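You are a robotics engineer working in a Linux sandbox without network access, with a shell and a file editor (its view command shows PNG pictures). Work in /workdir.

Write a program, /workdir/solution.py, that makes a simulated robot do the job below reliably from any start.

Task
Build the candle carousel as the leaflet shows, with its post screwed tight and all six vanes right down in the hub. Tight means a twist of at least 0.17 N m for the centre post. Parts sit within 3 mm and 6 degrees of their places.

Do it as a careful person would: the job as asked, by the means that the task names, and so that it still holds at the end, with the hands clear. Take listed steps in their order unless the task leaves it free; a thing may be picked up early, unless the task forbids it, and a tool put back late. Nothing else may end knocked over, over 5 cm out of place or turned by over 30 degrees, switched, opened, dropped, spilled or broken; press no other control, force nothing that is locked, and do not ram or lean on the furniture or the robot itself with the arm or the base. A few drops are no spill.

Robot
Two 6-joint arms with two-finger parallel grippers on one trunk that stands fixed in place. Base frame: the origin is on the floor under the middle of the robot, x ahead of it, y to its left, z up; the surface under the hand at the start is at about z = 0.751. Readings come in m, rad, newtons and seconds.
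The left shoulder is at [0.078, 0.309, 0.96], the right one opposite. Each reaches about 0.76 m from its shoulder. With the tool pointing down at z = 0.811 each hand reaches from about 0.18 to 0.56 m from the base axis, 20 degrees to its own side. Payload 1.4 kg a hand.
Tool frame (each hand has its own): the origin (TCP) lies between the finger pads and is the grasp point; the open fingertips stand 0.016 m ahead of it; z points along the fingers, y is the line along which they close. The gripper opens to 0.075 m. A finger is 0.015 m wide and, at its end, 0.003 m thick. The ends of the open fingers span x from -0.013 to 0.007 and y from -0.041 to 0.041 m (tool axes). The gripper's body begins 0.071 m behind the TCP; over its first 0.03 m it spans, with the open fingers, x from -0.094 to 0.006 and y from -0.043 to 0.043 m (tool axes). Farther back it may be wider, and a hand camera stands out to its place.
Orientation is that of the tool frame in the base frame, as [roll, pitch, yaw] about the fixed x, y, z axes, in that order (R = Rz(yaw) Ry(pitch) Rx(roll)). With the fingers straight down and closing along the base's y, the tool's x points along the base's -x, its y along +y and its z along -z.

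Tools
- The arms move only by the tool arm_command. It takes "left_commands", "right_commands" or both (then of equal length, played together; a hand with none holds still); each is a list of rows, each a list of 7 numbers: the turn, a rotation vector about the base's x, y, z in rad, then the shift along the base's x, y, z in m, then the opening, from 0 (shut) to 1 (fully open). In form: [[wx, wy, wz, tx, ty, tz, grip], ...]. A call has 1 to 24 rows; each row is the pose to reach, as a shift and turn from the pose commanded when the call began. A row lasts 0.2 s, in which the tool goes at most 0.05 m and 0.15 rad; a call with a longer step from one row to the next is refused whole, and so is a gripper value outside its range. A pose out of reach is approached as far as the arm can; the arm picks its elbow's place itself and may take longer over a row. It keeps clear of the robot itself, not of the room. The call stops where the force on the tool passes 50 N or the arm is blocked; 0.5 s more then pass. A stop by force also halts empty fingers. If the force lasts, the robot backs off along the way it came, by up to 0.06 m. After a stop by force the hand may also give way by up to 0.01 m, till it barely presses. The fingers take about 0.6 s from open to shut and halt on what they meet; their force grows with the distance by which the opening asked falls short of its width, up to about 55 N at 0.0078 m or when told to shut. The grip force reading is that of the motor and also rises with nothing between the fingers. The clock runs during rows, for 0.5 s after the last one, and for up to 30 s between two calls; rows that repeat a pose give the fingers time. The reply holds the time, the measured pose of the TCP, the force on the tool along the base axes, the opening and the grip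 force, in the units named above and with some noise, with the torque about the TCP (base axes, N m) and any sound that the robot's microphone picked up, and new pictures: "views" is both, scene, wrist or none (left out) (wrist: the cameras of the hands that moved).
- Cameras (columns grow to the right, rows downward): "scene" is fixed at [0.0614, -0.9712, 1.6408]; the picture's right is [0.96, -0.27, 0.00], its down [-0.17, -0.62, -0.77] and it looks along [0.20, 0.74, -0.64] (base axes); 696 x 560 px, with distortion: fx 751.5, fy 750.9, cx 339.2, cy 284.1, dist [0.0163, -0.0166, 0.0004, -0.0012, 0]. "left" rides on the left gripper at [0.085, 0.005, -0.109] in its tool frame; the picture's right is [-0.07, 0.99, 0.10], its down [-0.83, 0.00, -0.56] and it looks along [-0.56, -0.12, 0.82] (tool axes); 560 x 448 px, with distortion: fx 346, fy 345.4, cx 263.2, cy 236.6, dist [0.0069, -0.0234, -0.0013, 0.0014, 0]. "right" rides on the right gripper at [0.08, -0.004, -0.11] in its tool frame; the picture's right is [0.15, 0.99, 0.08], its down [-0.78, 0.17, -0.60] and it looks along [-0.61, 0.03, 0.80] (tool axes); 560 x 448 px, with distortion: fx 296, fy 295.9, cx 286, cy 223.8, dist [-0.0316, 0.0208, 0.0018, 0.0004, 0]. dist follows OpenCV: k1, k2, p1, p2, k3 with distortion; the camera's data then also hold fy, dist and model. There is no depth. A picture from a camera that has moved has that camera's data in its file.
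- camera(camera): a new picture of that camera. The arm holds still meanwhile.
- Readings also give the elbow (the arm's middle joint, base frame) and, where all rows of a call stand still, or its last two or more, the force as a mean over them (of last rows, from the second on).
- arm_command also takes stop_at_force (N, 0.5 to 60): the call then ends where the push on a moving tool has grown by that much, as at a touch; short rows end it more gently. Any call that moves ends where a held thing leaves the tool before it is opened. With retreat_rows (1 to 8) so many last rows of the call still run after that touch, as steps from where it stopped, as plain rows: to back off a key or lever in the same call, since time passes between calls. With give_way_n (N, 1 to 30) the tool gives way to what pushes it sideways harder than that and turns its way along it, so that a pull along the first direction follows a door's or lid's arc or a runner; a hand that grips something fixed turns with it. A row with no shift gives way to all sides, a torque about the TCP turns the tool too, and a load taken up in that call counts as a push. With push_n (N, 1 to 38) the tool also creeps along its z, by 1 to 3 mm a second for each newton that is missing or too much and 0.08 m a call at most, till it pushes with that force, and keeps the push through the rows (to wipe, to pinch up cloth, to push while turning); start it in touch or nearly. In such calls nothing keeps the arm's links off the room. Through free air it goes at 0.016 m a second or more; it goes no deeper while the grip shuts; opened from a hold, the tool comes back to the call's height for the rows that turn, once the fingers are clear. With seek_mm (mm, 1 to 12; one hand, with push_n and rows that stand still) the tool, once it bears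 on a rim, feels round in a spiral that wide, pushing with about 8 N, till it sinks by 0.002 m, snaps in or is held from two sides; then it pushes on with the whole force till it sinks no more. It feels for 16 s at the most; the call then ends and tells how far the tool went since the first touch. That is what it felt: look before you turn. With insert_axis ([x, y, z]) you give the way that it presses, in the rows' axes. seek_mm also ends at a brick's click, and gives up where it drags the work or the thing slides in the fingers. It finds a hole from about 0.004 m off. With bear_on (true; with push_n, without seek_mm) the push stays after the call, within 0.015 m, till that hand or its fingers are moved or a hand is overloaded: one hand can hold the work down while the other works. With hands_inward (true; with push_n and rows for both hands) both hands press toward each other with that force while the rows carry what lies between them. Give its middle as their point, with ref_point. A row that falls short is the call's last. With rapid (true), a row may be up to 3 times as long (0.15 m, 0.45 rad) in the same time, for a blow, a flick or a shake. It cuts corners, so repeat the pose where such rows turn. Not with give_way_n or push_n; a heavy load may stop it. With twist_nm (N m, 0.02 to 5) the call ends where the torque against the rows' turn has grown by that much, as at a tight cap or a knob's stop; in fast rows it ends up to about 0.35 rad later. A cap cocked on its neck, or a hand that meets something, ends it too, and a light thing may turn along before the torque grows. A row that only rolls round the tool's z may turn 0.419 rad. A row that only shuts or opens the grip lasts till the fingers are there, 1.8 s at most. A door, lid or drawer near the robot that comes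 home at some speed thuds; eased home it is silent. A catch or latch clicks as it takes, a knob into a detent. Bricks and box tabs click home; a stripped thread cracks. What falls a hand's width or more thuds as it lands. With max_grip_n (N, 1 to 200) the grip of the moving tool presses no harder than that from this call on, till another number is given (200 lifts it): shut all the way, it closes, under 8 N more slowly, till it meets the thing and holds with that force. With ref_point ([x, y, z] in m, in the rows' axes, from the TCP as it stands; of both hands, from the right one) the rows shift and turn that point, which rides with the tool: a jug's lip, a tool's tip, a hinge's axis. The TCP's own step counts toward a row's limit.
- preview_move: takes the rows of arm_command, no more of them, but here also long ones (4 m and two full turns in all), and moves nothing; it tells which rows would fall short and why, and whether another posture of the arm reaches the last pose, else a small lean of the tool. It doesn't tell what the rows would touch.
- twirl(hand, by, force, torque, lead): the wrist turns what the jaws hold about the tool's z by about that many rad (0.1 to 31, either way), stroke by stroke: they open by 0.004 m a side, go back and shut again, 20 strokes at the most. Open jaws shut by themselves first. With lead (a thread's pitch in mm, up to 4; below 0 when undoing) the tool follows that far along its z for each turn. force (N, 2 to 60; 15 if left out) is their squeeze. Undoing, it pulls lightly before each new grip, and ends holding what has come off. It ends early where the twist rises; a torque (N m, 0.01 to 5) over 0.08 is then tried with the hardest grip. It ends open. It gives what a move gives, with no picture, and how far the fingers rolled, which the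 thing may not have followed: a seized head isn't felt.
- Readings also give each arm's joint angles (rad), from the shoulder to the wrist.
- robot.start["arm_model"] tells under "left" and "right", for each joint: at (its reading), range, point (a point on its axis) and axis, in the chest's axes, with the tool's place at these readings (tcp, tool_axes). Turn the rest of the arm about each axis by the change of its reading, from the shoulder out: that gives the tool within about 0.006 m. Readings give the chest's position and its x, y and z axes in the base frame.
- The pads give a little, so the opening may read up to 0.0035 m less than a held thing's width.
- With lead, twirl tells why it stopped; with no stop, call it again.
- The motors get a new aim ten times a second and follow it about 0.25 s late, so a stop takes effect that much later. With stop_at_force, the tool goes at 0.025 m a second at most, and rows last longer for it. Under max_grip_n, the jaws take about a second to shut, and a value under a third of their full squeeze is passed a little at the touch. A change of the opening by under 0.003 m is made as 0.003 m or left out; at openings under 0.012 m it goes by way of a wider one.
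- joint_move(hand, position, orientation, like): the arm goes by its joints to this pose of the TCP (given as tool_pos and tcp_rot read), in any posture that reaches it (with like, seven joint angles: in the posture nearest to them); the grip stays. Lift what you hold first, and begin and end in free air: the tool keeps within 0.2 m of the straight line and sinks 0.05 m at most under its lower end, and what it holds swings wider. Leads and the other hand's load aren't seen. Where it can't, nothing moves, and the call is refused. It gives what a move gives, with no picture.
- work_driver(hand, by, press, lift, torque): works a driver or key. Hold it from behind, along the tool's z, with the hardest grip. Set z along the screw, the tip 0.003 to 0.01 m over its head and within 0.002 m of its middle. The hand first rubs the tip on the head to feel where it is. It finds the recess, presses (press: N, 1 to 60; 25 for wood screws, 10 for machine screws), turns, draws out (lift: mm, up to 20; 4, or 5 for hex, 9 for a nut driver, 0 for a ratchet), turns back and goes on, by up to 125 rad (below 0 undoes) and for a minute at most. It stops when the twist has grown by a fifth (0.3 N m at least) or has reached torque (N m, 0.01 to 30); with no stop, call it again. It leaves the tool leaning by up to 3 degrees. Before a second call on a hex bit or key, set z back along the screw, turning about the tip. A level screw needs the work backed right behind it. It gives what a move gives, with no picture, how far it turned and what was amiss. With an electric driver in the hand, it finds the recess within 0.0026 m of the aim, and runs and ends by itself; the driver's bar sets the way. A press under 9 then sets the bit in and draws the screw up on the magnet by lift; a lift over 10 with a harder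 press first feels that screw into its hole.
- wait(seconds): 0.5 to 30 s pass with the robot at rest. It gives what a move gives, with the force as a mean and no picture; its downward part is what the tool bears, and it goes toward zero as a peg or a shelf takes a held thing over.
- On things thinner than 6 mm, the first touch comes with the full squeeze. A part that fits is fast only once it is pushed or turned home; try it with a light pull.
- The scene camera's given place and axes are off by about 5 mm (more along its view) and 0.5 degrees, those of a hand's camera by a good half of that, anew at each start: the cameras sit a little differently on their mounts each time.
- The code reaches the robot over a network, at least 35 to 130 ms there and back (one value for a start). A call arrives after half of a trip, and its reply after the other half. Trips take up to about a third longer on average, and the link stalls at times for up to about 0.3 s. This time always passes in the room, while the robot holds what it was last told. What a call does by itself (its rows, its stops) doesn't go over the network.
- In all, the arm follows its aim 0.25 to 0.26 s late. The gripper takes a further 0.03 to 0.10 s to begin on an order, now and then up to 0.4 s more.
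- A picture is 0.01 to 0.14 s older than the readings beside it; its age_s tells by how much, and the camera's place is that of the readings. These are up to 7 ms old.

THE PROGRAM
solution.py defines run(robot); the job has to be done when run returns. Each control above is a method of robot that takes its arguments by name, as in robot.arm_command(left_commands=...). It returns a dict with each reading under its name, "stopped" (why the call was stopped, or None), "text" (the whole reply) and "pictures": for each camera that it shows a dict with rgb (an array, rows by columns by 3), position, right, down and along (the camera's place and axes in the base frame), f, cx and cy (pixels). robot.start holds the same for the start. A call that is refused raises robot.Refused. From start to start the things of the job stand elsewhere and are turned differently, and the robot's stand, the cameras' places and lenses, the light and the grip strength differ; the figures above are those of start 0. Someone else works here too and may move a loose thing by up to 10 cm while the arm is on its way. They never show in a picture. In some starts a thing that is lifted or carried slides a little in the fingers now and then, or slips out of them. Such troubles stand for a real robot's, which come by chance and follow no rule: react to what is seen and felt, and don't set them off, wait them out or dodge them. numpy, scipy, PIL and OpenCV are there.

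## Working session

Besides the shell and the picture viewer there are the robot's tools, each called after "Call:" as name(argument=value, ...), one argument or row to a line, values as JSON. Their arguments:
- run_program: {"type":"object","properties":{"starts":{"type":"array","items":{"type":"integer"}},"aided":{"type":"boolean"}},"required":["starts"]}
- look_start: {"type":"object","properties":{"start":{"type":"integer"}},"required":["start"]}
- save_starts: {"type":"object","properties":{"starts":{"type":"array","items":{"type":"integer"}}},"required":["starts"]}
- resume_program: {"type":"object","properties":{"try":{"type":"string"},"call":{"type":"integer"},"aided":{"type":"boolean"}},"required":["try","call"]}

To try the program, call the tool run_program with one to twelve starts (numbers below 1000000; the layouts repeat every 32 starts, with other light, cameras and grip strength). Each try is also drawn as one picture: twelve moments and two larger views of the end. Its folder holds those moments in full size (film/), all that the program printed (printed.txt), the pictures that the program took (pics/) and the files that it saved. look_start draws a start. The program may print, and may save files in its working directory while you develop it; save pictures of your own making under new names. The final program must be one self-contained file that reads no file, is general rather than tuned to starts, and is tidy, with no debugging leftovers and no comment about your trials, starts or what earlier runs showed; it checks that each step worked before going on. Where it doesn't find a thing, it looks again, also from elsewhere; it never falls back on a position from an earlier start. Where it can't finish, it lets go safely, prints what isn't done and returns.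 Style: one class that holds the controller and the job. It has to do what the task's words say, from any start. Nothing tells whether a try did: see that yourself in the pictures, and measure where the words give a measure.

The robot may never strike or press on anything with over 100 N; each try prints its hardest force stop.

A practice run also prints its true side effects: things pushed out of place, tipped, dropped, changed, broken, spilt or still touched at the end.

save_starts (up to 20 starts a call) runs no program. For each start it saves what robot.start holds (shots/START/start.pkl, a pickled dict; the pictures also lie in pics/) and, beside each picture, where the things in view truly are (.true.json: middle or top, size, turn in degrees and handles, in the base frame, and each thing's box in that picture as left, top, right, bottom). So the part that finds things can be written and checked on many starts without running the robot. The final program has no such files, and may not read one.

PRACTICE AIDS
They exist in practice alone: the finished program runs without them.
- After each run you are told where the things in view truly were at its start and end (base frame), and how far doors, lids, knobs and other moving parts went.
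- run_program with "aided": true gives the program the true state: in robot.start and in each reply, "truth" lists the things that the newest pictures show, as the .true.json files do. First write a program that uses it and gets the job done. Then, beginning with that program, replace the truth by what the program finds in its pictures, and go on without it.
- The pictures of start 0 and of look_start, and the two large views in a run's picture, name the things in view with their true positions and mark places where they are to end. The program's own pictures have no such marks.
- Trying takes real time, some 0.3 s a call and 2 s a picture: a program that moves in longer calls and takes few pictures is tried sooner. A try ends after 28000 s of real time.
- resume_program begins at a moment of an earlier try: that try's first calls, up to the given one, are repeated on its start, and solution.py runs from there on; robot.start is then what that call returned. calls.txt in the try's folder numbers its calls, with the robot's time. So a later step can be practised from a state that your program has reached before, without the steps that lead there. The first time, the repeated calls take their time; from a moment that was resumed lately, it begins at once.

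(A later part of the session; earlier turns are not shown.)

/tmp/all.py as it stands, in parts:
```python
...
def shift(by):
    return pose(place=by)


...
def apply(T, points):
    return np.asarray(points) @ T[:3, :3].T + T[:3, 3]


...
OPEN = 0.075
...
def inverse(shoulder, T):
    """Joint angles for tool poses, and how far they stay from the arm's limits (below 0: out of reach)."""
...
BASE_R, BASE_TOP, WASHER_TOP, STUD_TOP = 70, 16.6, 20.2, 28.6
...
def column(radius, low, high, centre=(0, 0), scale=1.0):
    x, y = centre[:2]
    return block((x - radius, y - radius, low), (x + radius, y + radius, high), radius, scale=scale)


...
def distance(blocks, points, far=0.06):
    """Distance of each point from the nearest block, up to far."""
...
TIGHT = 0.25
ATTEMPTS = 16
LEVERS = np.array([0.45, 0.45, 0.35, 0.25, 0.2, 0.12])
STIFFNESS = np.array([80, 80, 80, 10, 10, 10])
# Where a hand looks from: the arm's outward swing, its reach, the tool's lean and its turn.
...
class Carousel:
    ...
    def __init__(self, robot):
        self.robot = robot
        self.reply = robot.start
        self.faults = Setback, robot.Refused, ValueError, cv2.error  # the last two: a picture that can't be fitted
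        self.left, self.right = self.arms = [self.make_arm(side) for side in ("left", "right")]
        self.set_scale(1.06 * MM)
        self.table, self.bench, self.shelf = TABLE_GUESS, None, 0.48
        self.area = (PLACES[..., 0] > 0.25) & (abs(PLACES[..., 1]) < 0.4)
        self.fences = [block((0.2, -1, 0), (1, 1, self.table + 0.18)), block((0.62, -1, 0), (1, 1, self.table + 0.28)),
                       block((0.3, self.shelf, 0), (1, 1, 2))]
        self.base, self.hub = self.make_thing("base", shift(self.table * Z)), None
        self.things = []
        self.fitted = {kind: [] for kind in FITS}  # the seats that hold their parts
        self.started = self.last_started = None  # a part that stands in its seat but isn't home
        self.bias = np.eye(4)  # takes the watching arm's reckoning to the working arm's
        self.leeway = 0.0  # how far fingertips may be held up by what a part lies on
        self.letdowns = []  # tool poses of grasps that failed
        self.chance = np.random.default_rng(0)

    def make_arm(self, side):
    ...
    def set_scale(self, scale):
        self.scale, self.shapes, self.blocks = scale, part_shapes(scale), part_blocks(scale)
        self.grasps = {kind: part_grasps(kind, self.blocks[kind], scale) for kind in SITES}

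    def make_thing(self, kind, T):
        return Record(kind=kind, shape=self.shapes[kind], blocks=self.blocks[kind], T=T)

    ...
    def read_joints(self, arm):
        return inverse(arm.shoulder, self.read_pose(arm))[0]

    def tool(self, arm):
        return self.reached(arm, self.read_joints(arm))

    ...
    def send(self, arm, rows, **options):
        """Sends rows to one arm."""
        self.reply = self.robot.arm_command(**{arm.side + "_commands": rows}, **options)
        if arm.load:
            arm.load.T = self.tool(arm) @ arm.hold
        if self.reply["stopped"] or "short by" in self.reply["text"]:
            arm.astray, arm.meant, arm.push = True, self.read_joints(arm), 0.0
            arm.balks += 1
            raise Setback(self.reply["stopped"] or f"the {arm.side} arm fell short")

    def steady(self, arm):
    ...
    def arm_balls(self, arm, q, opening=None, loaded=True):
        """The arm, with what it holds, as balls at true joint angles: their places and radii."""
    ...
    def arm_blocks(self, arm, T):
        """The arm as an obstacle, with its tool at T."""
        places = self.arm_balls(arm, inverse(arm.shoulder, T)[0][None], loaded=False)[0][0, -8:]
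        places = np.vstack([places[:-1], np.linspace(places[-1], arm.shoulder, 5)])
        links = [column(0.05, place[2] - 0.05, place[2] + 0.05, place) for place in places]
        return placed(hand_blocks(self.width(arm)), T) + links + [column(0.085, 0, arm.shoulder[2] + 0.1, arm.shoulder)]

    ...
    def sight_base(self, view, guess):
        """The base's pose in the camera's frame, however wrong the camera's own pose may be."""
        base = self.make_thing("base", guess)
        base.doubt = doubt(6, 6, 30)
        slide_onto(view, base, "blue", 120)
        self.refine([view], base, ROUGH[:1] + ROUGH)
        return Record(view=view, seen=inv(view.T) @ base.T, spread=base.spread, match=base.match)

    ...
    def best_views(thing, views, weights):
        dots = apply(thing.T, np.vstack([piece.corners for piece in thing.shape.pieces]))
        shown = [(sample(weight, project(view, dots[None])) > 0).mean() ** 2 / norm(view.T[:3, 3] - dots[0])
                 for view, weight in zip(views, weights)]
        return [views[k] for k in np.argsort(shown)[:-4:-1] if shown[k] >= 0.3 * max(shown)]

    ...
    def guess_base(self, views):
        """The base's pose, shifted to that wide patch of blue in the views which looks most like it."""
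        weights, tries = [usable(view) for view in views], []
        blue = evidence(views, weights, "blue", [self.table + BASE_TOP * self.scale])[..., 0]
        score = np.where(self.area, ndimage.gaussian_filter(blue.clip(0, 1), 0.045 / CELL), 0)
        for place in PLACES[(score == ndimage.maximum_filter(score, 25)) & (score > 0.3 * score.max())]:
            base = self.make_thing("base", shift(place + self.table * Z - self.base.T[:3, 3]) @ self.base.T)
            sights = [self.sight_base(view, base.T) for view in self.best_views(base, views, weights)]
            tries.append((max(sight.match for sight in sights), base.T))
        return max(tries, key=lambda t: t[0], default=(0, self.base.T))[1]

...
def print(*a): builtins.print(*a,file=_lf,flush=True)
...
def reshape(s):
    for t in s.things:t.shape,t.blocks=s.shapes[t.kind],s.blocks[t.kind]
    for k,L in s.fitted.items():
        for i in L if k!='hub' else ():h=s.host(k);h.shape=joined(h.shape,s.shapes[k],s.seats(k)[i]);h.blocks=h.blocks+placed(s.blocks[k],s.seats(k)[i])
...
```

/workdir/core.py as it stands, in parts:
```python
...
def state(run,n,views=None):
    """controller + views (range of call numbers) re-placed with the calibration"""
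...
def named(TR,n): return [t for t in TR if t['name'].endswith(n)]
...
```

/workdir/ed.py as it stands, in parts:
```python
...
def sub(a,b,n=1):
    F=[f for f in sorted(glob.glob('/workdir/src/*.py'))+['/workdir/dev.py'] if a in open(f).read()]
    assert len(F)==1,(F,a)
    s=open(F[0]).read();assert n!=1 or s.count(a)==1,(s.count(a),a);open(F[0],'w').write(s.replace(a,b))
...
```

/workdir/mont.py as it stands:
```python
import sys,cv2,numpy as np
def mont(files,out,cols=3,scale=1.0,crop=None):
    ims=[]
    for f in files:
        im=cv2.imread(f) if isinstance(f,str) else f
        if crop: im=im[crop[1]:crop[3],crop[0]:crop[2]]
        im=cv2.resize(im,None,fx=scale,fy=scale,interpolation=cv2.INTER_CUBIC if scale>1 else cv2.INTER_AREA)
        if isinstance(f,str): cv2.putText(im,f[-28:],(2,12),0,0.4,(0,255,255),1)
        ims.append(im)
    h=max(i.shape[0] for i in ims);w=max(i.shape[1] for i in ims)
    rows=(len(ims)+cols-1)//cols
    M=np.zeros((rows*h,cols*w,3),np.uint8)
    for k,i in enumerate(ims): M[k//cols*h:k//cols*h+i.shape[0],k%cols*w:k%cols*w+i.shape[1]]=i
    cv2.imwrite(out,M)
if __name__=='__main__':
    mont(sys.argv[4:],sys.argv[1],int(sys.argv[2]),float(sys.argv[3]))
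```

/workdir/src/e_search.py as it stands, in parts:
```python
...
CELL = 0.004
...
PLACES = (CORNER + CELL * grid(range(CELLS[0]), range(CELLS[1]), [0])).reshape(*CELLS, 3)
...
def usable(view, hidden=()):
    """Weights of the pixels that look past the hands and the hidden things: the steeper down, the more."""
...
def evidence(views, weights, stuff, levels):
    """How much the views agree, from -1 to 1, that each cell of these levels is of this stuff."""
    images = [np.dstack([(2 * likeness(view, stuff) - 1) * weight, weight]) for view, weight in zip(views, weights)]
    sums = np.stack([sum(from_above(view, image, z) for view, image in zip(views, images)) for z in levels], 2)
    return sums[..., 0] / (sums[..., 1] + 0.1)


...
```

View /workdir/v/a.png

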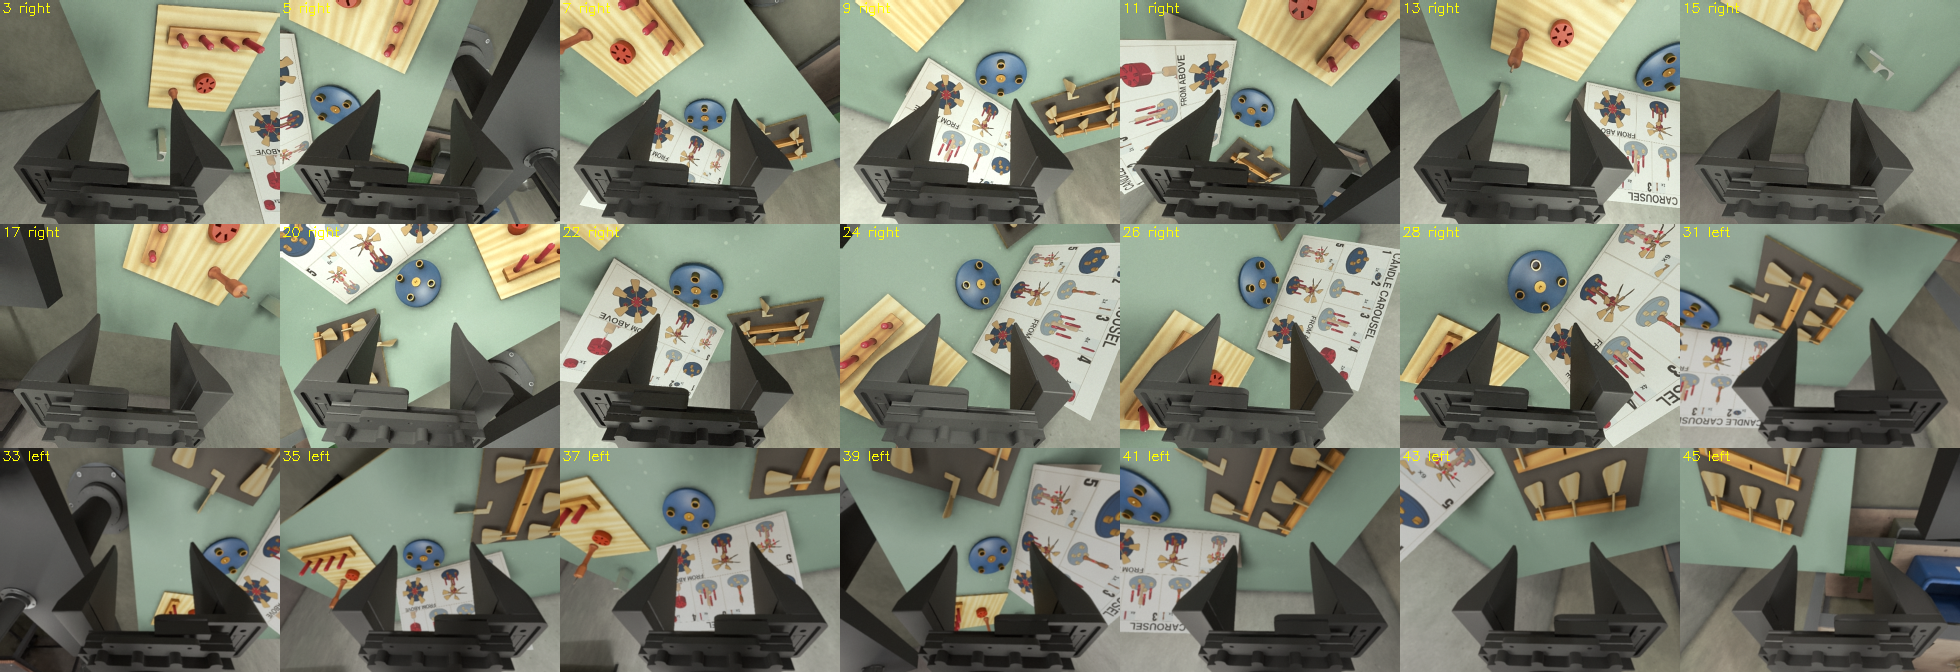

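```bash
cd /workdir && export OMP_NUM_THREADS=1 && cat > t1.py <<'E'
from core import *
s,V,TR=state('045_start4316',46,(0,92))
def gb(self,views):
        weights, tries = [usable(view) for view in views], []
        blue = evidence(views, weights, "blue", [self.table + BASE_TOP * self.scale])[..., 0]
        score = np.where(self.area, ndimage.gaussian_filter(blue.clip(0, 1), 0.045 / CELL), 0)
        m=(score == ndimage.maximum_filter(score, 25)) & (score > 0.1 * score.max())
        for place,sc in zip(PLACES[m],score[m]):
            base = self.make_thing("base", shift(place + self.table * Z - self.base.T[:3, 3]) @ self.base.T)
            vs=self.best_views(base, views, weights)
            sights = [self.sight_base(view, base.T) for view in vs]
            print(place.round(3),round(sc,2),[(v.n,round(x.match,2),(v.T@x.seen)[:3,3].round(2).tolist()) for v,x in zip(vs,sights)])
gb(s,[v for v in V if v.n<=17]);print()
gb(s,[v for v in V if 31<=v.n<=45]);print()
gb(s,[v for v in V if v.n<=45])
E
python3 t1.py; sed -n '/^def evidence/,/^def /p' src/e_search.py
```

```text
[0.552 0.01  0.   ] 0.37 [(9, 0.68, [0.57, 0.02, 0.74]), (11, 0.68, [0.56, 0.02, 0.73]), (7, 0.66, [0.57, 0.02, 0.74])]

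[0.524 0.014 0.   ] 0.34 [(37, 0.71, [0.55, -0.01, 0.72]), (39, 0.72, [0.54, -0.02, 0.72]), (35, 0.71, [0.55, -0.01, 0.71])]
[0.936 0.082 0.   ] 0.16 [(43, 0.82, [0.99, 0.07, 0.76]), (39, 0.8, [0.97, 0.04, 0.72])]

[0.544 0.006 0.   ] 0.26 [(28, 0.84, [0.56, 0.0, 0.73]), (22, 0.67, [0.57, 0.02, 0.74]), (37, 0.71, [0.55, -0.01, 0.72])]
def evidence(views, weights, stuff, levels):
    """How much the views agree, from -1 to 1, that each cell of these levels is of this stuff."""
    images = [np.dstack([(2 * likeness(view, stuff) - 1) * weight, weight]) for view, weight in zip(views, weights)]
    sums = np.stack([sum(from_above(view, image, z) for view, image in zip(views, images)) for z in levels], 2)
    return sums[..., 0] / (sums[..., 1] + 0.1)


def probes(shape, lie, count):
```

```bash
cd /workdir && export OMP_NUM_THREADS=1 && cat src/d_room.py | sed -n 1,200p | grep -n -A22 "^def hand_blocks\|^def hand_balls\|^def block(\|^def column\|^def distance" | cut -c1-170 | head -110; grep -h "other arm" runs/04[2-5]*/out.txt | cut -c1-230 | head -20; sed -n '/^537/,/^538/p' runs/045_start4107/calls.txt | cut -c1-1500
```

```text
3:def block(low, high, round_=0.0, T=np.eye(4), scale=1.0):
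4-    """A box between two corners in the frame T, its upright edges rounded."""
5-    low, high = np.array(low) * scale, np.array(high) * scale
6-    return Record(T=T @ shift((low + high) / 2), half=(high - low) / 2, round=round_ * scale)
7-
8-
9:def column(radius, low, high, centre=(0, 0), scale=1.0):
10-    x, y = centre[:2]
11-    return block((x - radius, y - radius, low), (x + radius, y + radius, high), radius, scale=scale)
12-
13-
14-def part_blocks(scale):
15-    """The parts as obstacles."""
16-    base = [column(BASE_R, 0, BASE_TOP, scale=scale)] + [column(CUP_R, 0, CUP_TOP, cup, scale) for cup in CUPS]
17-    post = [column(*size, scale=scale) for size in ((13, 0, 14), (7, 14, 78), (POST_R, 78, POST_TOP), (2, 0, PIN_TOP))]
18-    boards = {kind: [block(low, high, scale=scale) for low, high, _ in boxes] for kind, boxes in BOARDS.items()}
19-    return {"base": base, "post": post, **boards,
20-            "leaflet": [block((-0.215, 0, -0.2), (0.215, 0.335, 0.004), T=LEAFLET_SHEET)],
21-            "candle": [column(CANDLE_R, 0, CANDLE_TOP + 6, scale=scale)],
22-            "hub": [column(HUB_R, 0, HUB_TOP, scale=scale)],
23-            "vane": [block((-5, -2, -STEM_HALF), (36, 2, STEM_HALF), scale=scale),
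24-                     block((-5, -2, -TAB_DEPTH), (5, 2, 0), scale=scale),
25-                     block((31, -15, -1), (55, 15, 1), T=pose(30 * DEG * X), scale=scale),
26-                     block((50, -21, -1), (BLADE_END, 21, 1), 7, pose(30 * DEG * X), scale)]}
27-
28-
29-def placed(blocks, T):
30-    return [Record(T=T @ b.T, half=b.half, round=b.round) for b in blocks]
31-
--
33:def distance(blocks, points, far=0.06):
34-    """Distance of each point from the nearest block, up to far."""
35-    flat = points.reshape(-1, 3)
36-    columns = np.ascontiguousarray(flat.T)
37-    result = np.full(len(flat), far)
38-    for b in blocks:
39-        span = abs(b.T[:3, :3]) @ b.half + far
40-        near = np.flatnonzero(abs(columns[2] - b.T[2, 3]) < span[2])
41-        for axis in (1, 0):
42-            near = near[abs(columns[axis, near] - b.T[axis, 3]) < span[axis]]
43-        p = abs((flat[near] - b.T[:3, 3]) @ b.T[:3, :3]) - b.half + [b.round, b.round, 0]
44-        side = np.hypot(*np.maximum(p[:, :2], 0).T) + np.minimum(np.maximum(p[:, 0], p[:, 1]), 0) - b.round
45-        d = np.hypot(np.maximum(side, 0), np.maximum(p[:, 2], 0)) + np.minimum(np.maximum(side, p[:, 2]), 0)
46-        result[near] = np.minimum(result[near], d)
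47-    return result.reshape(points.shape[:-1])
48-
49-
50-def block_dots(blocks, pitch=0.012):
51-    """Points that fill the blocks."""
52-    dots = []
53-    for b in blocks:
54-        p = grid(*[np.linspace(-h, h, int(2 * h / pitch) + 2) for h in b.half])
55-        core = p[:, :2].clip(b.round - b.half[:2], b.half[:2] - b.round)
--
61:def hand_blocks(opening):
62-    """Gripper and camera as an obstacle, in the tool frame."""
63-    wide = opening / 2
64-    return [block((-.03, -wide - .009, -.02), (.006, wide + .009, .016)),
65-            block((-.095, -wide - .028, -.092), (.008, wide + .028, -.02)),
66-            block((-.08, -.045, -.2), (0, .045, -.06)), block((0, -.025, -.145), (.115, .025, -.098))]
67-
68-
69:def hand_balls(opening, camera):
70-    """Gripper and camera as balls (x, y, z, radius) in the tool frame; the fingertips need less room than the rest."""
71-    cuts = ((16, -6.7, 2.8, 2), (8, -13.5, 4.4, 3), (0, -20, 6, 4), (-11, -29.5, 8.4, 4),
72-            (-25, -44, 14, 5), (-40, -64, 20, 6), (-55, -94, 26, 7))
73-    fingers = [[x, side * (opening / MM / 2 + y), z, min(-2.5 - z / 4, 0)] for z, back, thick, count in cuts
74-               for x in np.linspace(back, 5.5, count) for y in (0, thick) for side in (-1, 1)]
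75-    body = [[x, y, -77, 16] for x in (-82, -56, -31, -6) for y in (-30, 0, 30)]
76-    body += [[-44, 0, z, 32] for z in (-110, -140, -170)]
77-    lens = apply(camera, [0, 0, -0.014])
78-    rod = np.c_[np.linspace([-0.016, 0, -0.12], lens, 7), [0.007] * 6 + [0.021]]
79-    return np.vstack([np.array(fingers + body) * MM, rod])
80-
81-
  !#1080 arm_command right hand out of reach, approached as far as the arm can: row 15 (row 15: the arm would meet the other arm; short by 0.009 m and 0.175 rad)
  !#1137 arm_command right hand out of reach, approached as far as the arm can: row 1 (row 1: the arm would meet the other arm; short by 0.029 m and 0.0 rad)
  !#1140 arm_command right hand out of reach, approached as far as the arm can: row 1 (row 1: the arm would meet the other arm; short by 0.032 m and 0.0 rad)
  !#1143 arm_command right hand out of reach, approached as far as the arm can: row 1 (row 1: the arm would meet the other arm; short by 0.03 m and 0.0 rad)
  !#1146 arm_command right hand out of reach, approached as far as the arm can: row 1 (row 1: the arm would meet the other arm; short by 0.032 m and 0.0 rad)
  !#1149 arm_command right hand out of reach, approached as far as the arm can: row 1 (row 1: the arm would meet the other arm; short by 0.03 m and 0.0 rad)
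  !#1152 arm_command right hand out of reach, approached as far as the arm can: row 1 (row 1: the arm would meet the other arm; short by 0.03 m and 0.0 rad)
  !#1155 arm_command right hand out of reach, approached as far as the arm can: row 1 (row 1: the arm would meet the other arm; short by 0.03 m and 0.0 rad)
  !#1158 arm_command right hand out of reach, approached as far as the arm can: row 1 (row 1: the arm would meet the other arm; short by 0.03 m and 0.0 rad)
  !#1161 arm_command right hand out of reach, approached as far as the arm can: row 1 (row 1: the arm would meet the other arm; short by 0.03 m and 0.0 rad)
  !#1164 arm_command right hand out of reach, approached as far as the arm can: row 1 (row 1: the arm would meet the other arm; short by 0.03 m and 0.0 rad)
  !#1167 arm_command right hand out of reach, approached as far as the arm can: row 1 (row 1: the arm would meet the other arm; short by 0.03 m and 0.0 rad)
  !#537 arm_command left hand out of reach, approached as far as the arm can: row 13 (row 13: the arm would meet the other arm; short by 0.035 m and 0.052 rad)
  !#562 arm_command left hand out of reach, approached as far as the arm can: row 13 (row 13: the arm would meet the other arm; short by 0.033 m and 0.052 rad)
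  !#618 arm_command left hand out of reach, approached as far as the arm can: row 13 (row 13: the arm would meet the other arm; short by 0.03 m and 0.052 rad)
  !#694 arm_command left hand out of reach, approached as far as the arm can: row 12 (row 12: the arm would meet the other arm; short by 0.01 m and 0.017 rad)
537 1016.4 s arm_command
538 1018.4 s wait
```

```bash
cd /workdir && export OMP_NUM_THREADS=1 && cat > t1.py <<'E'
from core import *
for run,n in (('045_start4107',537),('045_start4107',562),('045_start4107',618),('045_start4316',694)):
    s,V,TR=state(run,n);reshape(s)
    L,R=s.left,s.right
    print(run,n,'L',s.tool(L)[:3,3].round(3),s.read_joints(L).round(2),'R',s.tool(R)[:3,3].round(3),s.read_joints(R).round(2))
    for name,f in (('true',s.tool),('read',s.read_pose)):
        P,r=s.arm_balls(L,inverse(L.shoulder,f(L))[0][None],OPEN)
        B=s.arm_blocks(R,f(R))
        d=np.array([distance([b],P[0],0.2)-r for b in B]);i,j=np.unravel_index(d.argmin(),d.shape)
        print(' ',name,'min %.3f block %d ball %d/%d'%(d.min(),i,j,len(r)),'in L',apply(inv(f(L)),P[0,j]).round(3),'in R',apply(inv(f(R)),P[0,j]).round(3),d.min(1).round(3).tolist())
E
python3 t1.py; sed -n 1,400p src/p_job.py
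```

```text
045_start4107 537 L [ 0.24  -0.045  1.01 ] [-1.2   0.35  1.31  1.45  0.54 -1.71] R [ 0.362 -0.049  0.853] [ 0.5   0.43  1.88  0.6   0.77 -1.27]
  true min 0.026 block 9 ball 146/154 in L [-0.034 -0.054 -0.166] in R [-0.222  0.169 -0.235] [0.149, 0.071, 0.061, 0.132, 0.097, 0.057, 0.049, 0.043, 0.034, 0.026, 0.034, 0.055, 0.077, 0.104, 0.12, 0.146, 0.104]
  read min 0.023 block 9 ball 146/154 in L [-0.037 -0.055 -0.166] in R [-0.222  0.151 -0.228] [0.138, 0.061, 0.056, 0.128, 0.084, 0.049, 0.045, 0.043, 0.025, 0.023, 0.037, 0.063, 0.087, 0.115, 0.132, 0.16, 0.118]
045_start4107 562 L [ 0.236 -0.045  1.008] [-1.2   0.34  1.33  1.43  0.54 -1.71] R [ 0.361 -0.052  0.849] [ 0.49  0.44  1.89  0.57  0.78 -1.26]
  true min 0.031 block 9 ball 146/154 in L [-0.034 -0.054 -0.166] in R [-0.227  0.174 -0.23 ] [0.152, 0.074, 0.066, 0.138, 0.104, 0.064, 0.055, 0.049, 0.04, 0.031, 0.037, 0.056, 0.077, 0.106, 0.12, 0.146, 0.104]
  read min 0.027 block 9 ball 146/154 in L [-0.036 -0.054 -0.166] in R [-0.227  0.156 -0.224] [0.141, 0.065, 0.061, 0.134, 0.091, 0.056, 0.051, 0.048, 0.031, 0.027, 0.04, 0.064, 0.087, 0.116, 0.132, 0.159, 0.117]
045_start4107 618 L [ 0.237 -0.049  1.009] [-1.21  0.36  1.3   1.45  0.55 -1.72] R [ 0.358 -0.049  0.847] [ 0.5   0.41  1.96  0.47  0.77 -1.15]
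  true min 0.025 block 9 ball 146/154 in L [-0.034 -0.054 -0.166] in R [-0.216  0.173 -0.245] [0.155, 0.075, 0.061, 0.13, 0.094, 0.054, 0.046, 0.041, 0.031, 0.025, 0.035, 0.056, 0.077, 0.103, 0.117, 0.143, 0.101]
  read min 0.023 block 8 ball 146/154 in L [-0.036 -0.054 -0.166] in R [-0.217  0.156 -0.237] [0.143, 0.065, 0.056, 0.127, 0.082, 0.048, 0.043, 0.041, 0.023, 0.023, 0.038, 0.064, 0.087, 0.114, 0.13, 0.157, 0.114]
045_start4316 694 L [ 0.293 -0.033  0.991] [-1.13  0.21  1.65  1.06  0.71 -1.84] R [ 0.443 -0.005  0.857] [ 0.51  0.91  1.04  1.17  0.79 -1.59]
  true min 0.037 block 10 ball 122/154 in L [ 0.005 -0.064 -0.055] in R [-0.14   0.177 -0.14 ] [0.16, 0.098, 0.09, 0.153, 0.158, 0.113, 0.112, 0.079, 0.057, 0.039, 0.037, 0.044, 0.058, 0.075, 0.109, 0.154, 0.118]
  read min 0.036 block 9 ball 122/154 in L [ 0.006 -0.063 -0.055] in R [-0.133  0.165 -0.134] [0.146, 0.086, 0.079, 0.141, 0.144, 0.099, 0.099, 0.072, 0.052, 0.036, 0.038, 0.043, 0.063, 0.084, 0.121, 0.16, 0.131]
    # ------------------------------------------------------------ moving the stand

    def handles(self, thing, sites, leans, round_=True, play=0.018):
        """Offers, for the free arms, to hold a standing thing by these sites (frame in the thing, site)."""
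        offers = []
        for T, site in sites:
            grasps = make_grasps(site, self.scale, round_, leans, play)
            grasps.T = grasps.held = T @ grasps.T
            grasps.costs += abs(grasps.lean - 22) / 40
            offers += [(arm, thing, grasps) for arm in self.arms if not arm.load]
        return offers

    def stand_handles(self):
        if self.fitted["post"]:
            return self.handles(self.base, [(self.seats("post")[0], SITES["post"][0])], (15, 60))
        return self.handles(self.base, [(np.eye(4), (cup + 27 * Z, 0, 2 * CUP_R, 4, 0)) for cup in CUPS], (0, 45))

    def shove(self, grasp, moves):
        """Leads what the fingers are round through these moves, and leaves it there."""
        arm = grasp.arm
        self.follow(arm, moves[np.r_[:len(moves), -1, -1]] @ self.aim(arm), lead=1)
        self.let_go(arm)
        grasp.thing.T = self.aim(arm) @ shift(0.035 * Z) @ inv(grasp.T)
        self.locate(arm, grasp.thing)
        self.park(arm)

    def place_stand(self, gain=0.01):
        """Slides the base to where the arms reach it best, if that is better by this much; tells whether it did."""
        here, radius = self.base.T[:3, 3], BASE_R * self.scale
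        places = here + np.vstack([0 * Z, grid(*[np.arange(-0.2, 0.201, 0.01)] * 2, [0])])
        others = [thing for thing in self.things if thing not in self.stand()]
        blocks = [b for thing in others for b in placed(thing.blocks, thing.T)]
        room = distance(blocks, np.linspace(here, places, 12) + 0.004 * Z, 0.2) - radius
        deep = apply(inv(self.bench), places)[:, 0]
        near = np.min([norm((places - middle(thing))[:, :2], axis=1) for thing in others], axis=0)
        left, right = (norm((places - arm.shoulder)[:, :2], axis=1) for arm in self.arms)
        farther, nearer = np.maximum(left, right), np.minimum(left, right + 0.04)
        costs = (0.6 * farther.clip(0.43) + farther.clip(0.57) + 1.2 * nearer.clip(0.45)
                 + (0.35 - places[:, 0]).clip(0) + 1.3 * (0.11 - deep).clip(0) + 5 * (radius + 0.02 - deep).clip(0)
                 + (0.15 - near).clip(0) + (0.025 - room[-1]).clip(0) + 0.05 * norm(places - here, axis=1))
        best = np.argmin(costs + (room.min(0) < min(0.012, room[0, 0] - 1 * MM)))
        if costs[best] > costs[0] - gain or self.hub or self.started:
            return False
        moves = shift(np.linspace(0, 1, 22)[:, None] * (places[best] - here))
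        grasp = self.reach_for(self.stand_handles(), moves[[10, -1]])
        self.take(grasp, 40)
        self.shove(grasp, moves)
        return True

    def swing(self, by, start=0.0, pace=6):
        """Moves that turn clockwise about the post, from start by this many degrees."""
        turns = start + np.linspace(0, by, int(abs(by) / pace) + 2)[1:, None]
        return about(self.base.T[:3, 3], -turns * DEG * Z)

    def turn_stand(self):
        """Turns the stand by its post, to bring another cup within reach."""
        moves = self.swing(45)
        grasp = self.reach_for(self.stand_handles(), moves[-1:])
        self.take(grasp, 40)
        self.shove(grasp, moves)

    def awkward(self, arm, poses):
        """The cost of fitting a vane from these tool poses: off the heading that is watched best, or short of reach."""
        askew = wrap(heading(-poses[..., :3, 0]) - 0.6 * heading(self.base.T[:3, 3] - arm.shoulder))
        slack = self.joints(arm, np.array([poses, shift(0.02 * Z) @ poses]))[1].min(0)
        return abs(askew) + 0.3 / slack.clip(0.02)

    def turn_hub(self, arm, grasp, within):
        """Turns the hub, with shut fingers set behind a vane, till a free slot suits this arm with this grasp."""
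        turns = np.arange(-180, 180, 5)
        for _ in range(5):
            hubs = self.hub.T @ pose(-turns[:, None, None] * DEG * Z)
            costs = self.awkward(arm, hubs @ self.seats("vane")[self.free_seats("vane")] @ grasp).min(1)
            by = turns[np.argmin(costs + abs(turns) / 500)].clip(-65, 65)
            if costs[turns == 0] < costs.min() + within or abs(by) < 10 or not self.fitted["vane"]:
                break
            gaps = pose(np.sign(by) * 30 * DEG * Z) @ self.seats("vane")[self.fitted["vane"]]
            offers = self.handles(self.hub, [(T, ((19, 0, 0), 0, 0, 1, 0)) for T in gaps], (0, 45), play=1 * MM)
            idle = np.sign(by) * 17
            moves = np.vstack([self.swing(by + idle, pace=2.5), self.swing(-idle, by + idle)])
            self.shove(self.reach_for(offers, moves[-4::-12]), moves)

    # ------------------------------------------------------------ fitting

    def host(self, kind):
        return self.hub if kind == "vane" else self.base

    def seats(self, kind):
        seats = FITS[kind].seats.copy()
        seats[:, :3, 3] *= self.scale
        return seats

    def free_seats(self, kind):
        return [k for k in range(len(FITS[kind].seats)) if k not in self.fitted[kind]]

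    def lacking(self, kind):
        """How many parts of this kind are still loose."""
        return len(self.free_seats(kind)) - bool(self.started and self.started.kind == kind)

    def choose_seat(self, arm):
        """Gives the load the free seat that the arm reaches best; tells whether there is one."""
        part, kind = arm.load, arm.load.kind
        numbers, spins = grid(self.free_seats(kind), [0] if kind == "vane" else range(0, 360, 10)).astype(int).T
        seats = self.seats(kind)[numbers] @ pose(spins[:, None] * DEG * Z)
        home = self.host(kind).T @ seats @ inv(arm.hold)
        stops = [home, shift((FITS[kind].entry * self.scale + 0.014) * Z) @ home, home @ shift(-0.03 * Z)]
        stops += [self.swing(60)[-1] @ home] * (kind == "post")
        costs = self.rate(arm, stops, arm.grasp.width + 0.009, least=0.002 if kind == "vane" else 0.006)
        cramped = self.clearance(arm, self.pushed(arm, home, 22), loaded=False, blocks=self.trunk(arm))
        costs += (kind == "vane") * self.awkward(arm, home) - 60 * cramped.clip(None, 0)
        part.number, part.seat = numbers[costs.argmin()], seats[costs.argmin()]
        self.log = costs.min()  # dev
        return costs.min() < np.inf

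    def over_seat(self, arm, height):
        """The tool's pose that holds the load this high above its seat, leaning a little where the reach demands it."""
        part = arm.load
        T = self.host(part.kind).T @ part.seat @ shift(height * Z)
        foot = apply(T, FITS[part.kind].foot * self.scale * Z)
        poses = about(foot, np.arange(7)[:, None] * DEG * unit(np.cross(foot - arm.shoulder, Z))) @ T @ inv(arm.hold)
        return poses[np.argmax(self.joints(arm, poses)[1].clip(None, 0.04))]

    def bring_over(self, arm, height):
        """Carries the load over a free seat; where it reaches none, the other hand turns one toward it."""
        host = self.host(arm.load.kind)
        for _ in range(8):
            if self.choose_seat(arm):
                goal = self.over_seat(arm, height)
                self.travel(arm, goal)
                self.see_hold(arm)
                self.locate(arm, host)
                if apart(goal, self.over_seat(arm, height), 12, 15) < 1:
                    return
            else:
                self.park(arm)
                if host is self.hub:
                    self.turn_hub(arm, inv(arm.hold), 0.3)
                elif not self.place_stand():
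                    self.turn_stand()
        arm.grasp.relays = 1
        raise Setback(f"no seat can be reached with the {arm.load.kind}")

    def watch_seat(self, arm, part):
        """Has the other hand watch the seat, clear of where this one will go and of where it is told to go to push."""
        fit_, seat = FITS[part.kind], self.host(part.kind).T @ part.seat
        homes = (seat @ inv(part.T) @ self.aim(arm))[None]
        if part.kind == "post":
            homes = self.swing(90)[::3] @ self.aim(arm)
        sweep = np.vstack([self.pushed(arm, homes, share * fit_.pushes[-1]) for share in (0, 0.5, 1)])
        mouth = apply(seat, (fit_.foot + fit_.entry) * self.scale * Z)
        bulk = apply(seat, part.shape.pieces[0].centre)
        self.watch(self.other(arm), mouth, bulk, 12 if part.kind == "hub" else 22, sweep)

    def measure(self, arm, part):
        """Sees with both cameras how the part stands to its seat: its height, its foot's miss and its skew."""
        views, host, tries = [self.look(arm), self.look(self.other(arm))], self.host(part.kind), []
        part.doubt = doubt(6, 6 if part.kind in ("vane", "hub") else 0.1, 4)
        host.doubt = doubt(0.5, 10, 6, 4) if host is self.base else doubt(3, 10, 6, 4)
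        for bend in (0, -5, 5, -10):  # a push bends the arm, unseen by its readings
            move = shift(bend * MM * Z)
            things = [Record(**{**vars(part), "T": part.T if arm.load else move @ part.T}),
                      Record(**{**vars(host), "T": move @ host.T})]
            aside = Record(**{**vars(views[1]), "T": move @ self.bias @ views[1].T})
            fitted = fit([views[0], aside], things, self.around(part, host), ROUGH[:1] + ROUGH, (0.6 * DEG, 3 * MM))
            tries.append((*things, fitted))
            if min(thing.match for thing in things) > 0.82:
                break
        seen, seen_host, fitted = max(tries, key=lambda t: t[0].match * t[1].match)
        self.log = fitted, seen, seen_host  # dev
        if min(seen.match, seen_host.match) < 0.5:
            raise Setback(f"the {part.kind} or its seat isn't where it should be")
        part.T, host.T, self.bias = seen.T, seen_host.T, fitted[1].T @ inv(views[1].T)
        if arm.load:
            arm.hold = inv(views[0].tool) @ part.T
        off = inv(host.T @ part.seat) @ part.T
        foot = apply(off, FITS[part.kind].foot * self.scale * Z)
        skew = norm(twist(off)[:3]) if part.kind == "vane" else angle(off[:3, 2], Z)
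        return Record(height=off[2, 3], miss=norm(foot[:2]), skew=skew, match=seen.match * seen_host.match)

    def line_up(self, arm, height):
        """Brings the load exactly over its seat, at this height."""
        for above in (0.003, 0, 0, 0, 0):
            self.settle(arm, self.over_seat(arm, height + above), (2 if above else 0.5) * MM)
            off = self.measure(arm, arm.load)
            if not above and off.miss < 0.4 * FITS[arm.load.kind].play * MM and off.skew < 1.5 * DEG:
                break

    def start_part(self, arm):
        """Lines the load up over its seat under the other hand's camera, and lowers it into the seat's mouth."""
        part = arm.load
        entry = FITS[part.kind].entry * self.scale
        self.bring_over(arm, entry + 0.016)
        self.watch_seat(arm, part)
        self.measure(arm, part)
        for _ in range(3):
            self.line_up(arm, entry + 0.003)
            self.glide(arm, self.over_seat(arm, entry - 0.005), 0.0005)
            low, off = self.aim(arm), self.measure(arm, part)
            if off.miss > FITS[part.kind].play * MM or off.height > entry + 2.5 * MM:
                self.glide(arm, shift(0.012 * Z) @ low, 0.001)
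                if self.measure(arm, part).height > off.height + 2 * MM:
                    continue
                self.glide(arm, low, 0.001)  # the seat came up with it, so it has entered after all
            self.started = self.last_started = part
            part.fellows = len(self.loose(part.kind))
            return
        raise Setback(f"the {part.kind} missed its seat")

    def ease_off(self, arm):
        """Takes the push away without moving the tool; returns how its readings spring back as the arm unbends."""
        before = self.tool(arm)
        for count in (8, 3):
            parts = np.linspace(0, 1, count)
            self.follow(arm, between(self.aim(arm), self.tool(arm), parts), 0, arm.push * (1 - parts))
        return self.tool(arm) @ inv(before)

    def push_home(self, arm):
        """Pushes the load down, harder each time, till it is seen to sit or to jam."""
        part, host, height = arm.load, self.host(arm.load.kind), np.inf
        self.grip(arm, 0, FITS[part.kind].squeeze)
        self.measure(arm, part)
        for push in FITS[part.kind].pushes:
            parts = (np.arange(1, 21) / 14).clip(0, 1)
            self.follow(arm, between(self.aim(arm), self.over_seat(arm, -1 * MM), parts),
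                        np.r_[[0.5] * 16, 0.3, 0, 0, 0], arm.push + parts * (push - arm.push))
            off = self.measure(arm, part)
            stalled = off.height > height - 0.3 * MM
            jammed = off.miss > 3 * MM or stalled and off.skew > 5 * DEG
            if off.height < (1 if stalled else 0.3) * MM or jammed:
                break
            height = off.height
        spring = self.ease_off(arm)
        host.T, self.bias = spring @ host.T, spring @ self.bias

    def twist_felt(self, arm):
        """The torque about the post with which it resists the hand."""
        force, torque = (np.array(self.reply[f"{arm.side}_ft_{key}"]) for key in ("force", "torque"))
        return (torque + np.cross(self.tool(arm)[:3, 3] - self.base.T[:3, 3], force))[2]

    def tighten(self, arm, stroke):
        """Turns the post while pressing the base onto the table, till it resists; returns the greatest twist."""
        start, push, twists = self.aim(arm), FITS["post"].pushes[-1], []
        self.follow(arm, [start] * 8, 0, np.linspace(0, push, 8))
        for turned in range(0, stroke, 4):
            share = 1 if turned < stroke / 2 else 0.6  # fingers that slip turn harder under less push
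            self.follow(arm, self.swing(4, turned)[[-1] * 3] @ start, 0, share * push)
            twists.append(self.twist_felt(arm))
            if twists[-1] > 0.55 or sum(felt > 0.3 for felt in twists) > 3:
                break
        self.log = twists  # dev
        self.ease_off(arm)
        return max(twists)

    def stroke(self, arm, by, push):
        """Turns the post clockwise under a light push; returns the twist at the end."""
        poses = self.swing(by) @ self.aim(arm)
        self.follow(arm, poses[np.r_[:len(poses), -1, -1, -1]], 0, push * np.arange(1, len(poses) + 4).clip(0, 3) / 3)
        felt = self.twist_felt(arm)
        self.log = [felt]  # dev
        self.ease_off(arm)
        return felt

    def screw_home(self, post):
        """Screws the post down stroke by stroke, then tightens it; returns the arm."""
        offers = self.handles(post, [(np.eye(4), SITES["post"][0])], (15, 60))
        by = next((by for by in (80, 60) if self.best_grasp(offers, self.swing(by + 10)[-1:])), 40)
        grasp = self.reach_for(offers, self.swing(by + 10)[-1:])
        arm, hard, first = grasp.arm, False, shift(-post.T[:3, 3]) @ self.aim(grasp.arm)
        self.watch_seat(arm, post)
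        off = self.measure(arm, post)
        for _ in range(2400 // by):
            before = self.base.T
            self.take(grasp, 200 if hard else 30)
            felt = self.tighten(arm, by) if hard else self.stroke(arm, by, FITS["post"].pushes[1])
            self.grip(arm, grasp.opening)
            arm.load = None
            self.locate(arm, self.base)
            post.T = self.base.T @ post.seat @ shift(off.height * Z)
            off = self.measure(arm, post)
            if hard and felt > TIGHT and off.height < 1 * MM:
                return arm
            hard = felt > 0.13 or abs(wrap(heading(self.base.T[:3, 0]) - heading(before[:3, 0]), np.pi / 2)) > 6 * DEG
            goal = shift(post.T[:3, 3]) @ first
            self.follow(arm, self.swing(-by, by) @ goal)
            self.settle(arm, goal, 1.2 * MM)
        raise Setback("the post doesn't come tight")

    def fetch(self, kind):
        """Gets a part into a hand by a grasp with which it can be fitted; returns the arm."""
        arm = next((arm for arm in self.arms if arm.load), None)
        if not arm:
            self.left.passed, self.right.passed = [], []  # grasps from which the part had to be passed on
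            self.place_stand(0.025)
            arm = self.pick(kind)
        for _ in range(5):
            if not arm.grasp.relays:
                return arm
            arm = self.hand_over(arm)
        raise Setback(f"no hand gets the {kind} the right way round")

    def take_again(self, part):
        """Takes hold of a part that stands in its seat, and has the other hand watch; returns the arm."""
        fit_, is_vane = FITS[part.kind], part.kind == "vane"
        sites = [((x, 0, 3.5), 0, 3.8, 5, x / 3) for x in (3, 7, 11)] if is_vane else SITES[part.kind][:1]
        offers = self.handles(part, [(np.eye(4), site) for site in sites], fit_.leans[::2], not is_vane, 0.011)
        grasp = self.reach_for(offers)
        self.watch_seat(grasp.arm, part)
        self.measure(grasp.arm, part)
        self.settle(grasp.arm, part.T @ grasp.T, 0.8 * MM)
        self.take(grasp, fit_.squeeze)
        return grasp.arm

    def sits(self, arm, part):
        """Whether the part is seen right down in its seat. A second look overrules the first only by a better fit."""
        host, best = self.host(part.kind), 0.0
        for _ in range(2):
            off = self.measure(arm, part)
            if off.height < 1.5 * MM and off.miss < 3 * MM and off.skew < 6 * DEG:
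                return off.match > best
            part.T, best = host.T @ part.seat, off.match
        return False

    def install(self, kind):
        """Fetches a part, fits it and checks that it sits. After a setback it goes on from where things stand."""
        arm = None
        if not self.started:
            arm = self.fetch(kind)
            self.start_part(arm)
        part = self.started
        if kind == "post":
            if arm:
                self.stroke(arm, 60, FITS[kind].pushes[0])
                self.let_go(arm, 0.018)
                self.park(self.other(arm))
            arm = self.screw_home(part)
        else:
            arm = arm or self.take_again(part)
            self.push_home(arm)
        self.let_go(arm)
        if not self.sits(arm, part):
            raise Setback(f"the {kind} doesn't sit right down")
        self.fitted[kind].append(part.number)
        self.started = self.last_started = None
        if kind == "hub":
            self.hub = part
        else:
            host = self.host(kind)
            host.shape = joined(host.shape, part.shape, part.seat)
            host.blocks = host.blocks + placed(part.blocks, part.seat)
            self.things.remove(part)
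        self.park(self.other(arm))
        self.park(arm)

    # ------------------------------------------------------------ the job

    def free_hands(self, keep):
        """After a setback: lets go of what stands, lifts away what is carried and, unless it is kept, sets it down."""
        self.reply, self.leeway = self.robot.wait(seconds=1.5), 0.0
        for arm in self.arms:
            try:
                self.steady(arm)
            except self.robot.Refused:
                self.park(self.other(arm))
                self.steady(arm)
            if arm.aiming is not None:
                self.letdowns.append(arm.aiming)
            carried = arm.load and arm.load not in (*self.stand(), self.other(arm).load) and self.holds(arm)
            if not carried and (arm.load or arm.aiming is not None):
                self.let_go(arm)
            arm.aiming = None
        for arm in sorted(self.arms, key=lambda arm: (arm.balks > 1, bool(arm.load))):
            if arm.load and not keep:
                self.put_down(arm)
            self.park(arm)

    def persist(self, task, *arguments):
        """Does a task; after each setback it frees the hands, looks again and has another go."""
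        for attempt in range(ATTEMPTS):
            try:
                if attempt:
                    self.free_hands(keep=attempt % 2)
                    if self.bench is not None:
                        self.survey(1.5)
                return task(*arguments)
            except self.faults as why:
                print(f"Setback: {why}.")
                self.on_setback()  # dev
        raise Setback("no further way to try")

    def give_up(self):
        """Frees the hands as far as that can be done safely."""
        for _ in range(3):
            try:
                return self.free_hands(keep=False)
            except self.faults as why:
                print(f"The hands aren't clear yet: {why}.")

    def build(self):
        try:
            for task in (self.get_bearings, self.place_stand, self.tune_arms):
```

```bash
cd /workdir && export OMP_NUM_THREADS=1 && cat ed.py && cat > t2.py <<'E'
from ed import *
sub('''        links = [column(0.05, place[2] - 0.05, place[2] + 0.05, place) for place in places]
''','''        links = [column(self.berth, place[2] - self.berth, place[2] + self.berth, place) for place in places]
''')
sub('''            arm.balks += 1
''','''            arm.balks += 1
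            self.berth = min(self.berth + 0.015 * ("other arm" in self.reply["text"]), 1.6 * BERTH)
''')
sub('''        self.letdowns = []  # tool poses of grasps that failed
''','''        self.letdowns = []  # tool poses of grasps that failed
        self.berth = BERTH  # the room left round the other arm's links; it grows where the robot wants more
''')
sub('''ATTEMPTS = 16
''','''ATTEMPTS = 16
BERTH = 0.05
''')
sub('''        for attempt in range(ATTEMPTS):
''','''        self.berth = BERTH
        for attempt in range(ATTEMPTS):
''')
sub('''        score = np.where(self.area, ndimage.gaussian_filter(blue.clip(0, 1), 0.045 / CELL), 0)
        for place in PLACES[(score == ndimage.maximum_filter(score, 25)) & (score > 0.3 * score.max())]:
''','''        score = ndimage.gaussian_filter(blue.clip(0, 1) * (self.area & (PLACES[..., 0] < 0.76)), 0.045 / CELL)
        peaks = (score == ndimage.maximum_filter(score, 25)) & (score > 0.3 * score.max())
        for place, blueness in zip(PLACES[peaks], score[peaks]):
''')
sub('''            tries.append((max(sight.match for sight in sights), base.T))
''','''            tries.append((min(max(sight.match for sight in sights), 0.62) + 0.2 * blueness, base.T))
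''')
E
python3 t2.py && cat > t1.py <<'E'
from core import *
for D in sorted(glob.glob('runs/045_*')):
    ns=sorted(int(f.split('_')[-1][:-4]) for f in glob.glob(D+'/state_*'))
    s,V,TR=state(os.path.basename(D),ns[1],(0,60));s0=state(os.path.basename(D),0)[0]
    s.area=s0.area;s.table=s0.table;s.base.T=s0.base.T;s.things=[];s.set_scale(s0.scale)
    t=np.array(named(TR,'carousel base')[0]['centre']);o=[]
    for side in('right','left'):
        vs=[v for v in V if v.side==side][:8];o.append(((s.guess_base(vs)[:3,3]-t)[:2]*1e3).round().tolist())
    print(D,o)
E
python3 t1.py; ./lr 045_start4181 700 1317 'meas|locate|held' | cut -c1-200 | head -70
```

```text
import glob
def sub(a,b,n=1):
    F=[f for f in sorted(glob.glob('/workdir/src/*.py'))+['/workdir/dev.py'] if a in open(f).read()]
    assert len(F)==1,(F,a)
    s=open(F[0]).read();assert n!=1 or s.count(a)==1,(s.count(a),a);open(F[0],'w').write(s.replace(a,b))
def redef(name,new,cls=True):
    import re
    ind='    ' if cls else ''
    for f in sorted(glob.glob('/workdir/src/*.py')):
        s=open(f).read();m=re.search(r'^(%s@staticmethod\n)?%sdef %s\(.*?\n(?=\n*(%s\S|\S|\Z))'%(ind,ind,name,ind),s,re.S|re.M)
        if m:open(f,'w').write(s[:m.start()]+new.strip('\n')+'\n'+s[m.end():] if new else s[:m.start()]+s[m.end():].lstrip('\n'));return
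    raise KeyError(name)
runs/045_start4000 [[-3.0, 8.0], [-7.0, 24.0]]
runs/045_start4034 [[-16.0, -9.0], [-16.0, 23.0]]
runs/045_start4070 [[0.0, 11.0], [0.0, 7.0]]
runs/045_start4107 [[-3.0, -30.0], [5.0, -6.0]]
runs/045_start4146 [[0.0, -10.0], [4.0, -2.0]]
runs/045_start4181 [[-6.0, -8.0], [-10.0, 20.0]]
runs/045_start4214 [[-2.0, -26.0], [6.0, -10.0]]
runs/045_start4248 [[-5.0, -11.0], [-5.0, 9.0]]
runs/045_start4282 [[-4.0, -10.0], [8.0, -2.0]]
runs/045_start4316 [[1.0, 12.0], [-27.0, 16.0]]
#713 CHECKPOINT install vane
#720 grasp left vane cost 2.5 r0 w4 lean 30 slack 0.52 lag(0.3 0.4 -0.1) F(0 1 0) w22.6
#724 seat 0 cost 2.7
#780 CHECKPOINT install vane
#786 grasp left vane cost 3.8 r0 w4 lean 23 slack 0.49 lag(-0.3 -0.3 0.5) F(0 0 0) w21.8
#790 seat 3 cost 3.0
#823 CHECKPOINT install vane
#834 grasp left vane cost 3.8 r0 w4 lean 23 slack 0.63 lag(-0.2 0.1 -1.1) F(-0 -0 1) w22.2
#838 seat 4 cost 3.1
#872 CHECKPOINT install vane
#872 try cost 9.2 w47/65 slant 0 at (76 1 -2) lee 0
#879 grasp left vane cost 9.2 r2 w47 lean 30 slack 0.60 lag(0.6 -0.3 1.0) F(-0 -0 1) w64.4
#896 grasp right vane cost 5.5 r1 w4 lean 90 slack 0.72 lag(0.1 -0.1 -0.6) F(-0 -0 -0) w21.8
#912 grasp left vane cost 3.8 r0 w4 lean 15 slack 0.34 lag(-0.5 0.4 -0.5) F(0 0 1) w23.4
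#917 seat 1 cost inf
#926 grasp right hub cost 1.3 r0 w0 lean 23 slack 0.63 lag(0.4 -0.2 -0.2) F(0 -0 0) w0.8
#938 grasp right hub cost 1.3 r0 w0 lean 23 slack 0.53 lag(0.3 0.3 0.8) F(0 -1 1) w0.8
#942 seat 5 cost 3.3
#972 CHECKPOINT install vane
#972 try cost 9.3 w47/65 slant 0 at (73 1 -2) lee 0
#981 grasp left vane cost 9.3 r2 w47 lean 37 slack 0.59 lag(-0.2 -0.5 0.7) F(-0 1 -1) w64.4
#997 grasp right vane cost 5.5 r1 w4 lean 98 slack 0.56 lag(-0.2 -0.3 0.4) F(-1 -1 1) w21.8
#1014 grasp left vane cost 3.3 r0 w4 lean 23 slack 0.34 lag(0.2 -0.1 -0.4) F(1 1 1) w23.4
#1019 seat 1 cost inf
#1027 grasp right hub cost 1.4 r0 w0 lean 23 slack 0.63 lag(0.7 0.3 0.2) F(-1 -0 -0) w0.8
#1038 grasp right hub cost 1.3 r0 w0 lean 23 slack 0.59 lag(-0.5 -0.1 -1.2) F(1 -0 0) w0.8
#1043 seat 1 cost 2.7
#1072 CHECKPOINT install vane
#1079 grasp right hub cost 1.3 r0 w0 lean 23 slack 0.55 lag(-0.5 -0.2 -1.5) F(0 1 1) w0.0
#1084 try cost 9.9 w4/22 slant 0 at (5 0 1) lee 0
#1095 grasp left vane cost 9.9 r2 w4 lean 75 slack 0.16 lag(-0.5 -0.1 -0.6) F(1 -0 -0) w22.2
#1108 grasp right vane cost 5.0 r1 w47 lean 41 slack 0.63 lag(-0.5 -0.2 -0.7) F(1 -0 0) w64.7
#1130 grasp left vane cost 2.2 r0 w4 lean 30 slack 0.83 lag(-0.4 -0.6 0.0) F(0 1 -0) w23.4
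#1135 seat 2 cost 4.3
 !#1196 arm_command heard: thud
Setback: the vane or its seat isn't where it should be.
#1236 map 6 missing {} edge 0.25 base (0.362 -0.054 0.744) 0.92
 vane (0.35 -0.18 0.75) 1.00 err(-7 -1 -4) tilt 136/137 dyaw 1
#1246 grasp right hub cost 1.2 r0 w0 lean 23 slack 0.50 lag(-0.1 0.2 0.7) F(-1 0 0) w0.0
#1251 try cost 20.4 w2/12 slant 36 at (67 13 7) lee 3
#1257 grasp right vane cost 20.4 r2 w2 lean 96 slack 0.81 lag(0.1 -0.4 1.0) F(-0 -0 1) w12.1
#1276 grasp left vane cost 1.9 r0 w4 lean 30 slack 0.44 lag(0.2 -0.5 -0.8) F(-1 -0 -0) w22.6
#1281 seat 2 cost 2.8
The carousel is built.
#1317 END real 3113 cpu 316 {'post': 1, 'candle': 4, 'hub': 1, 'vane': 6}
```

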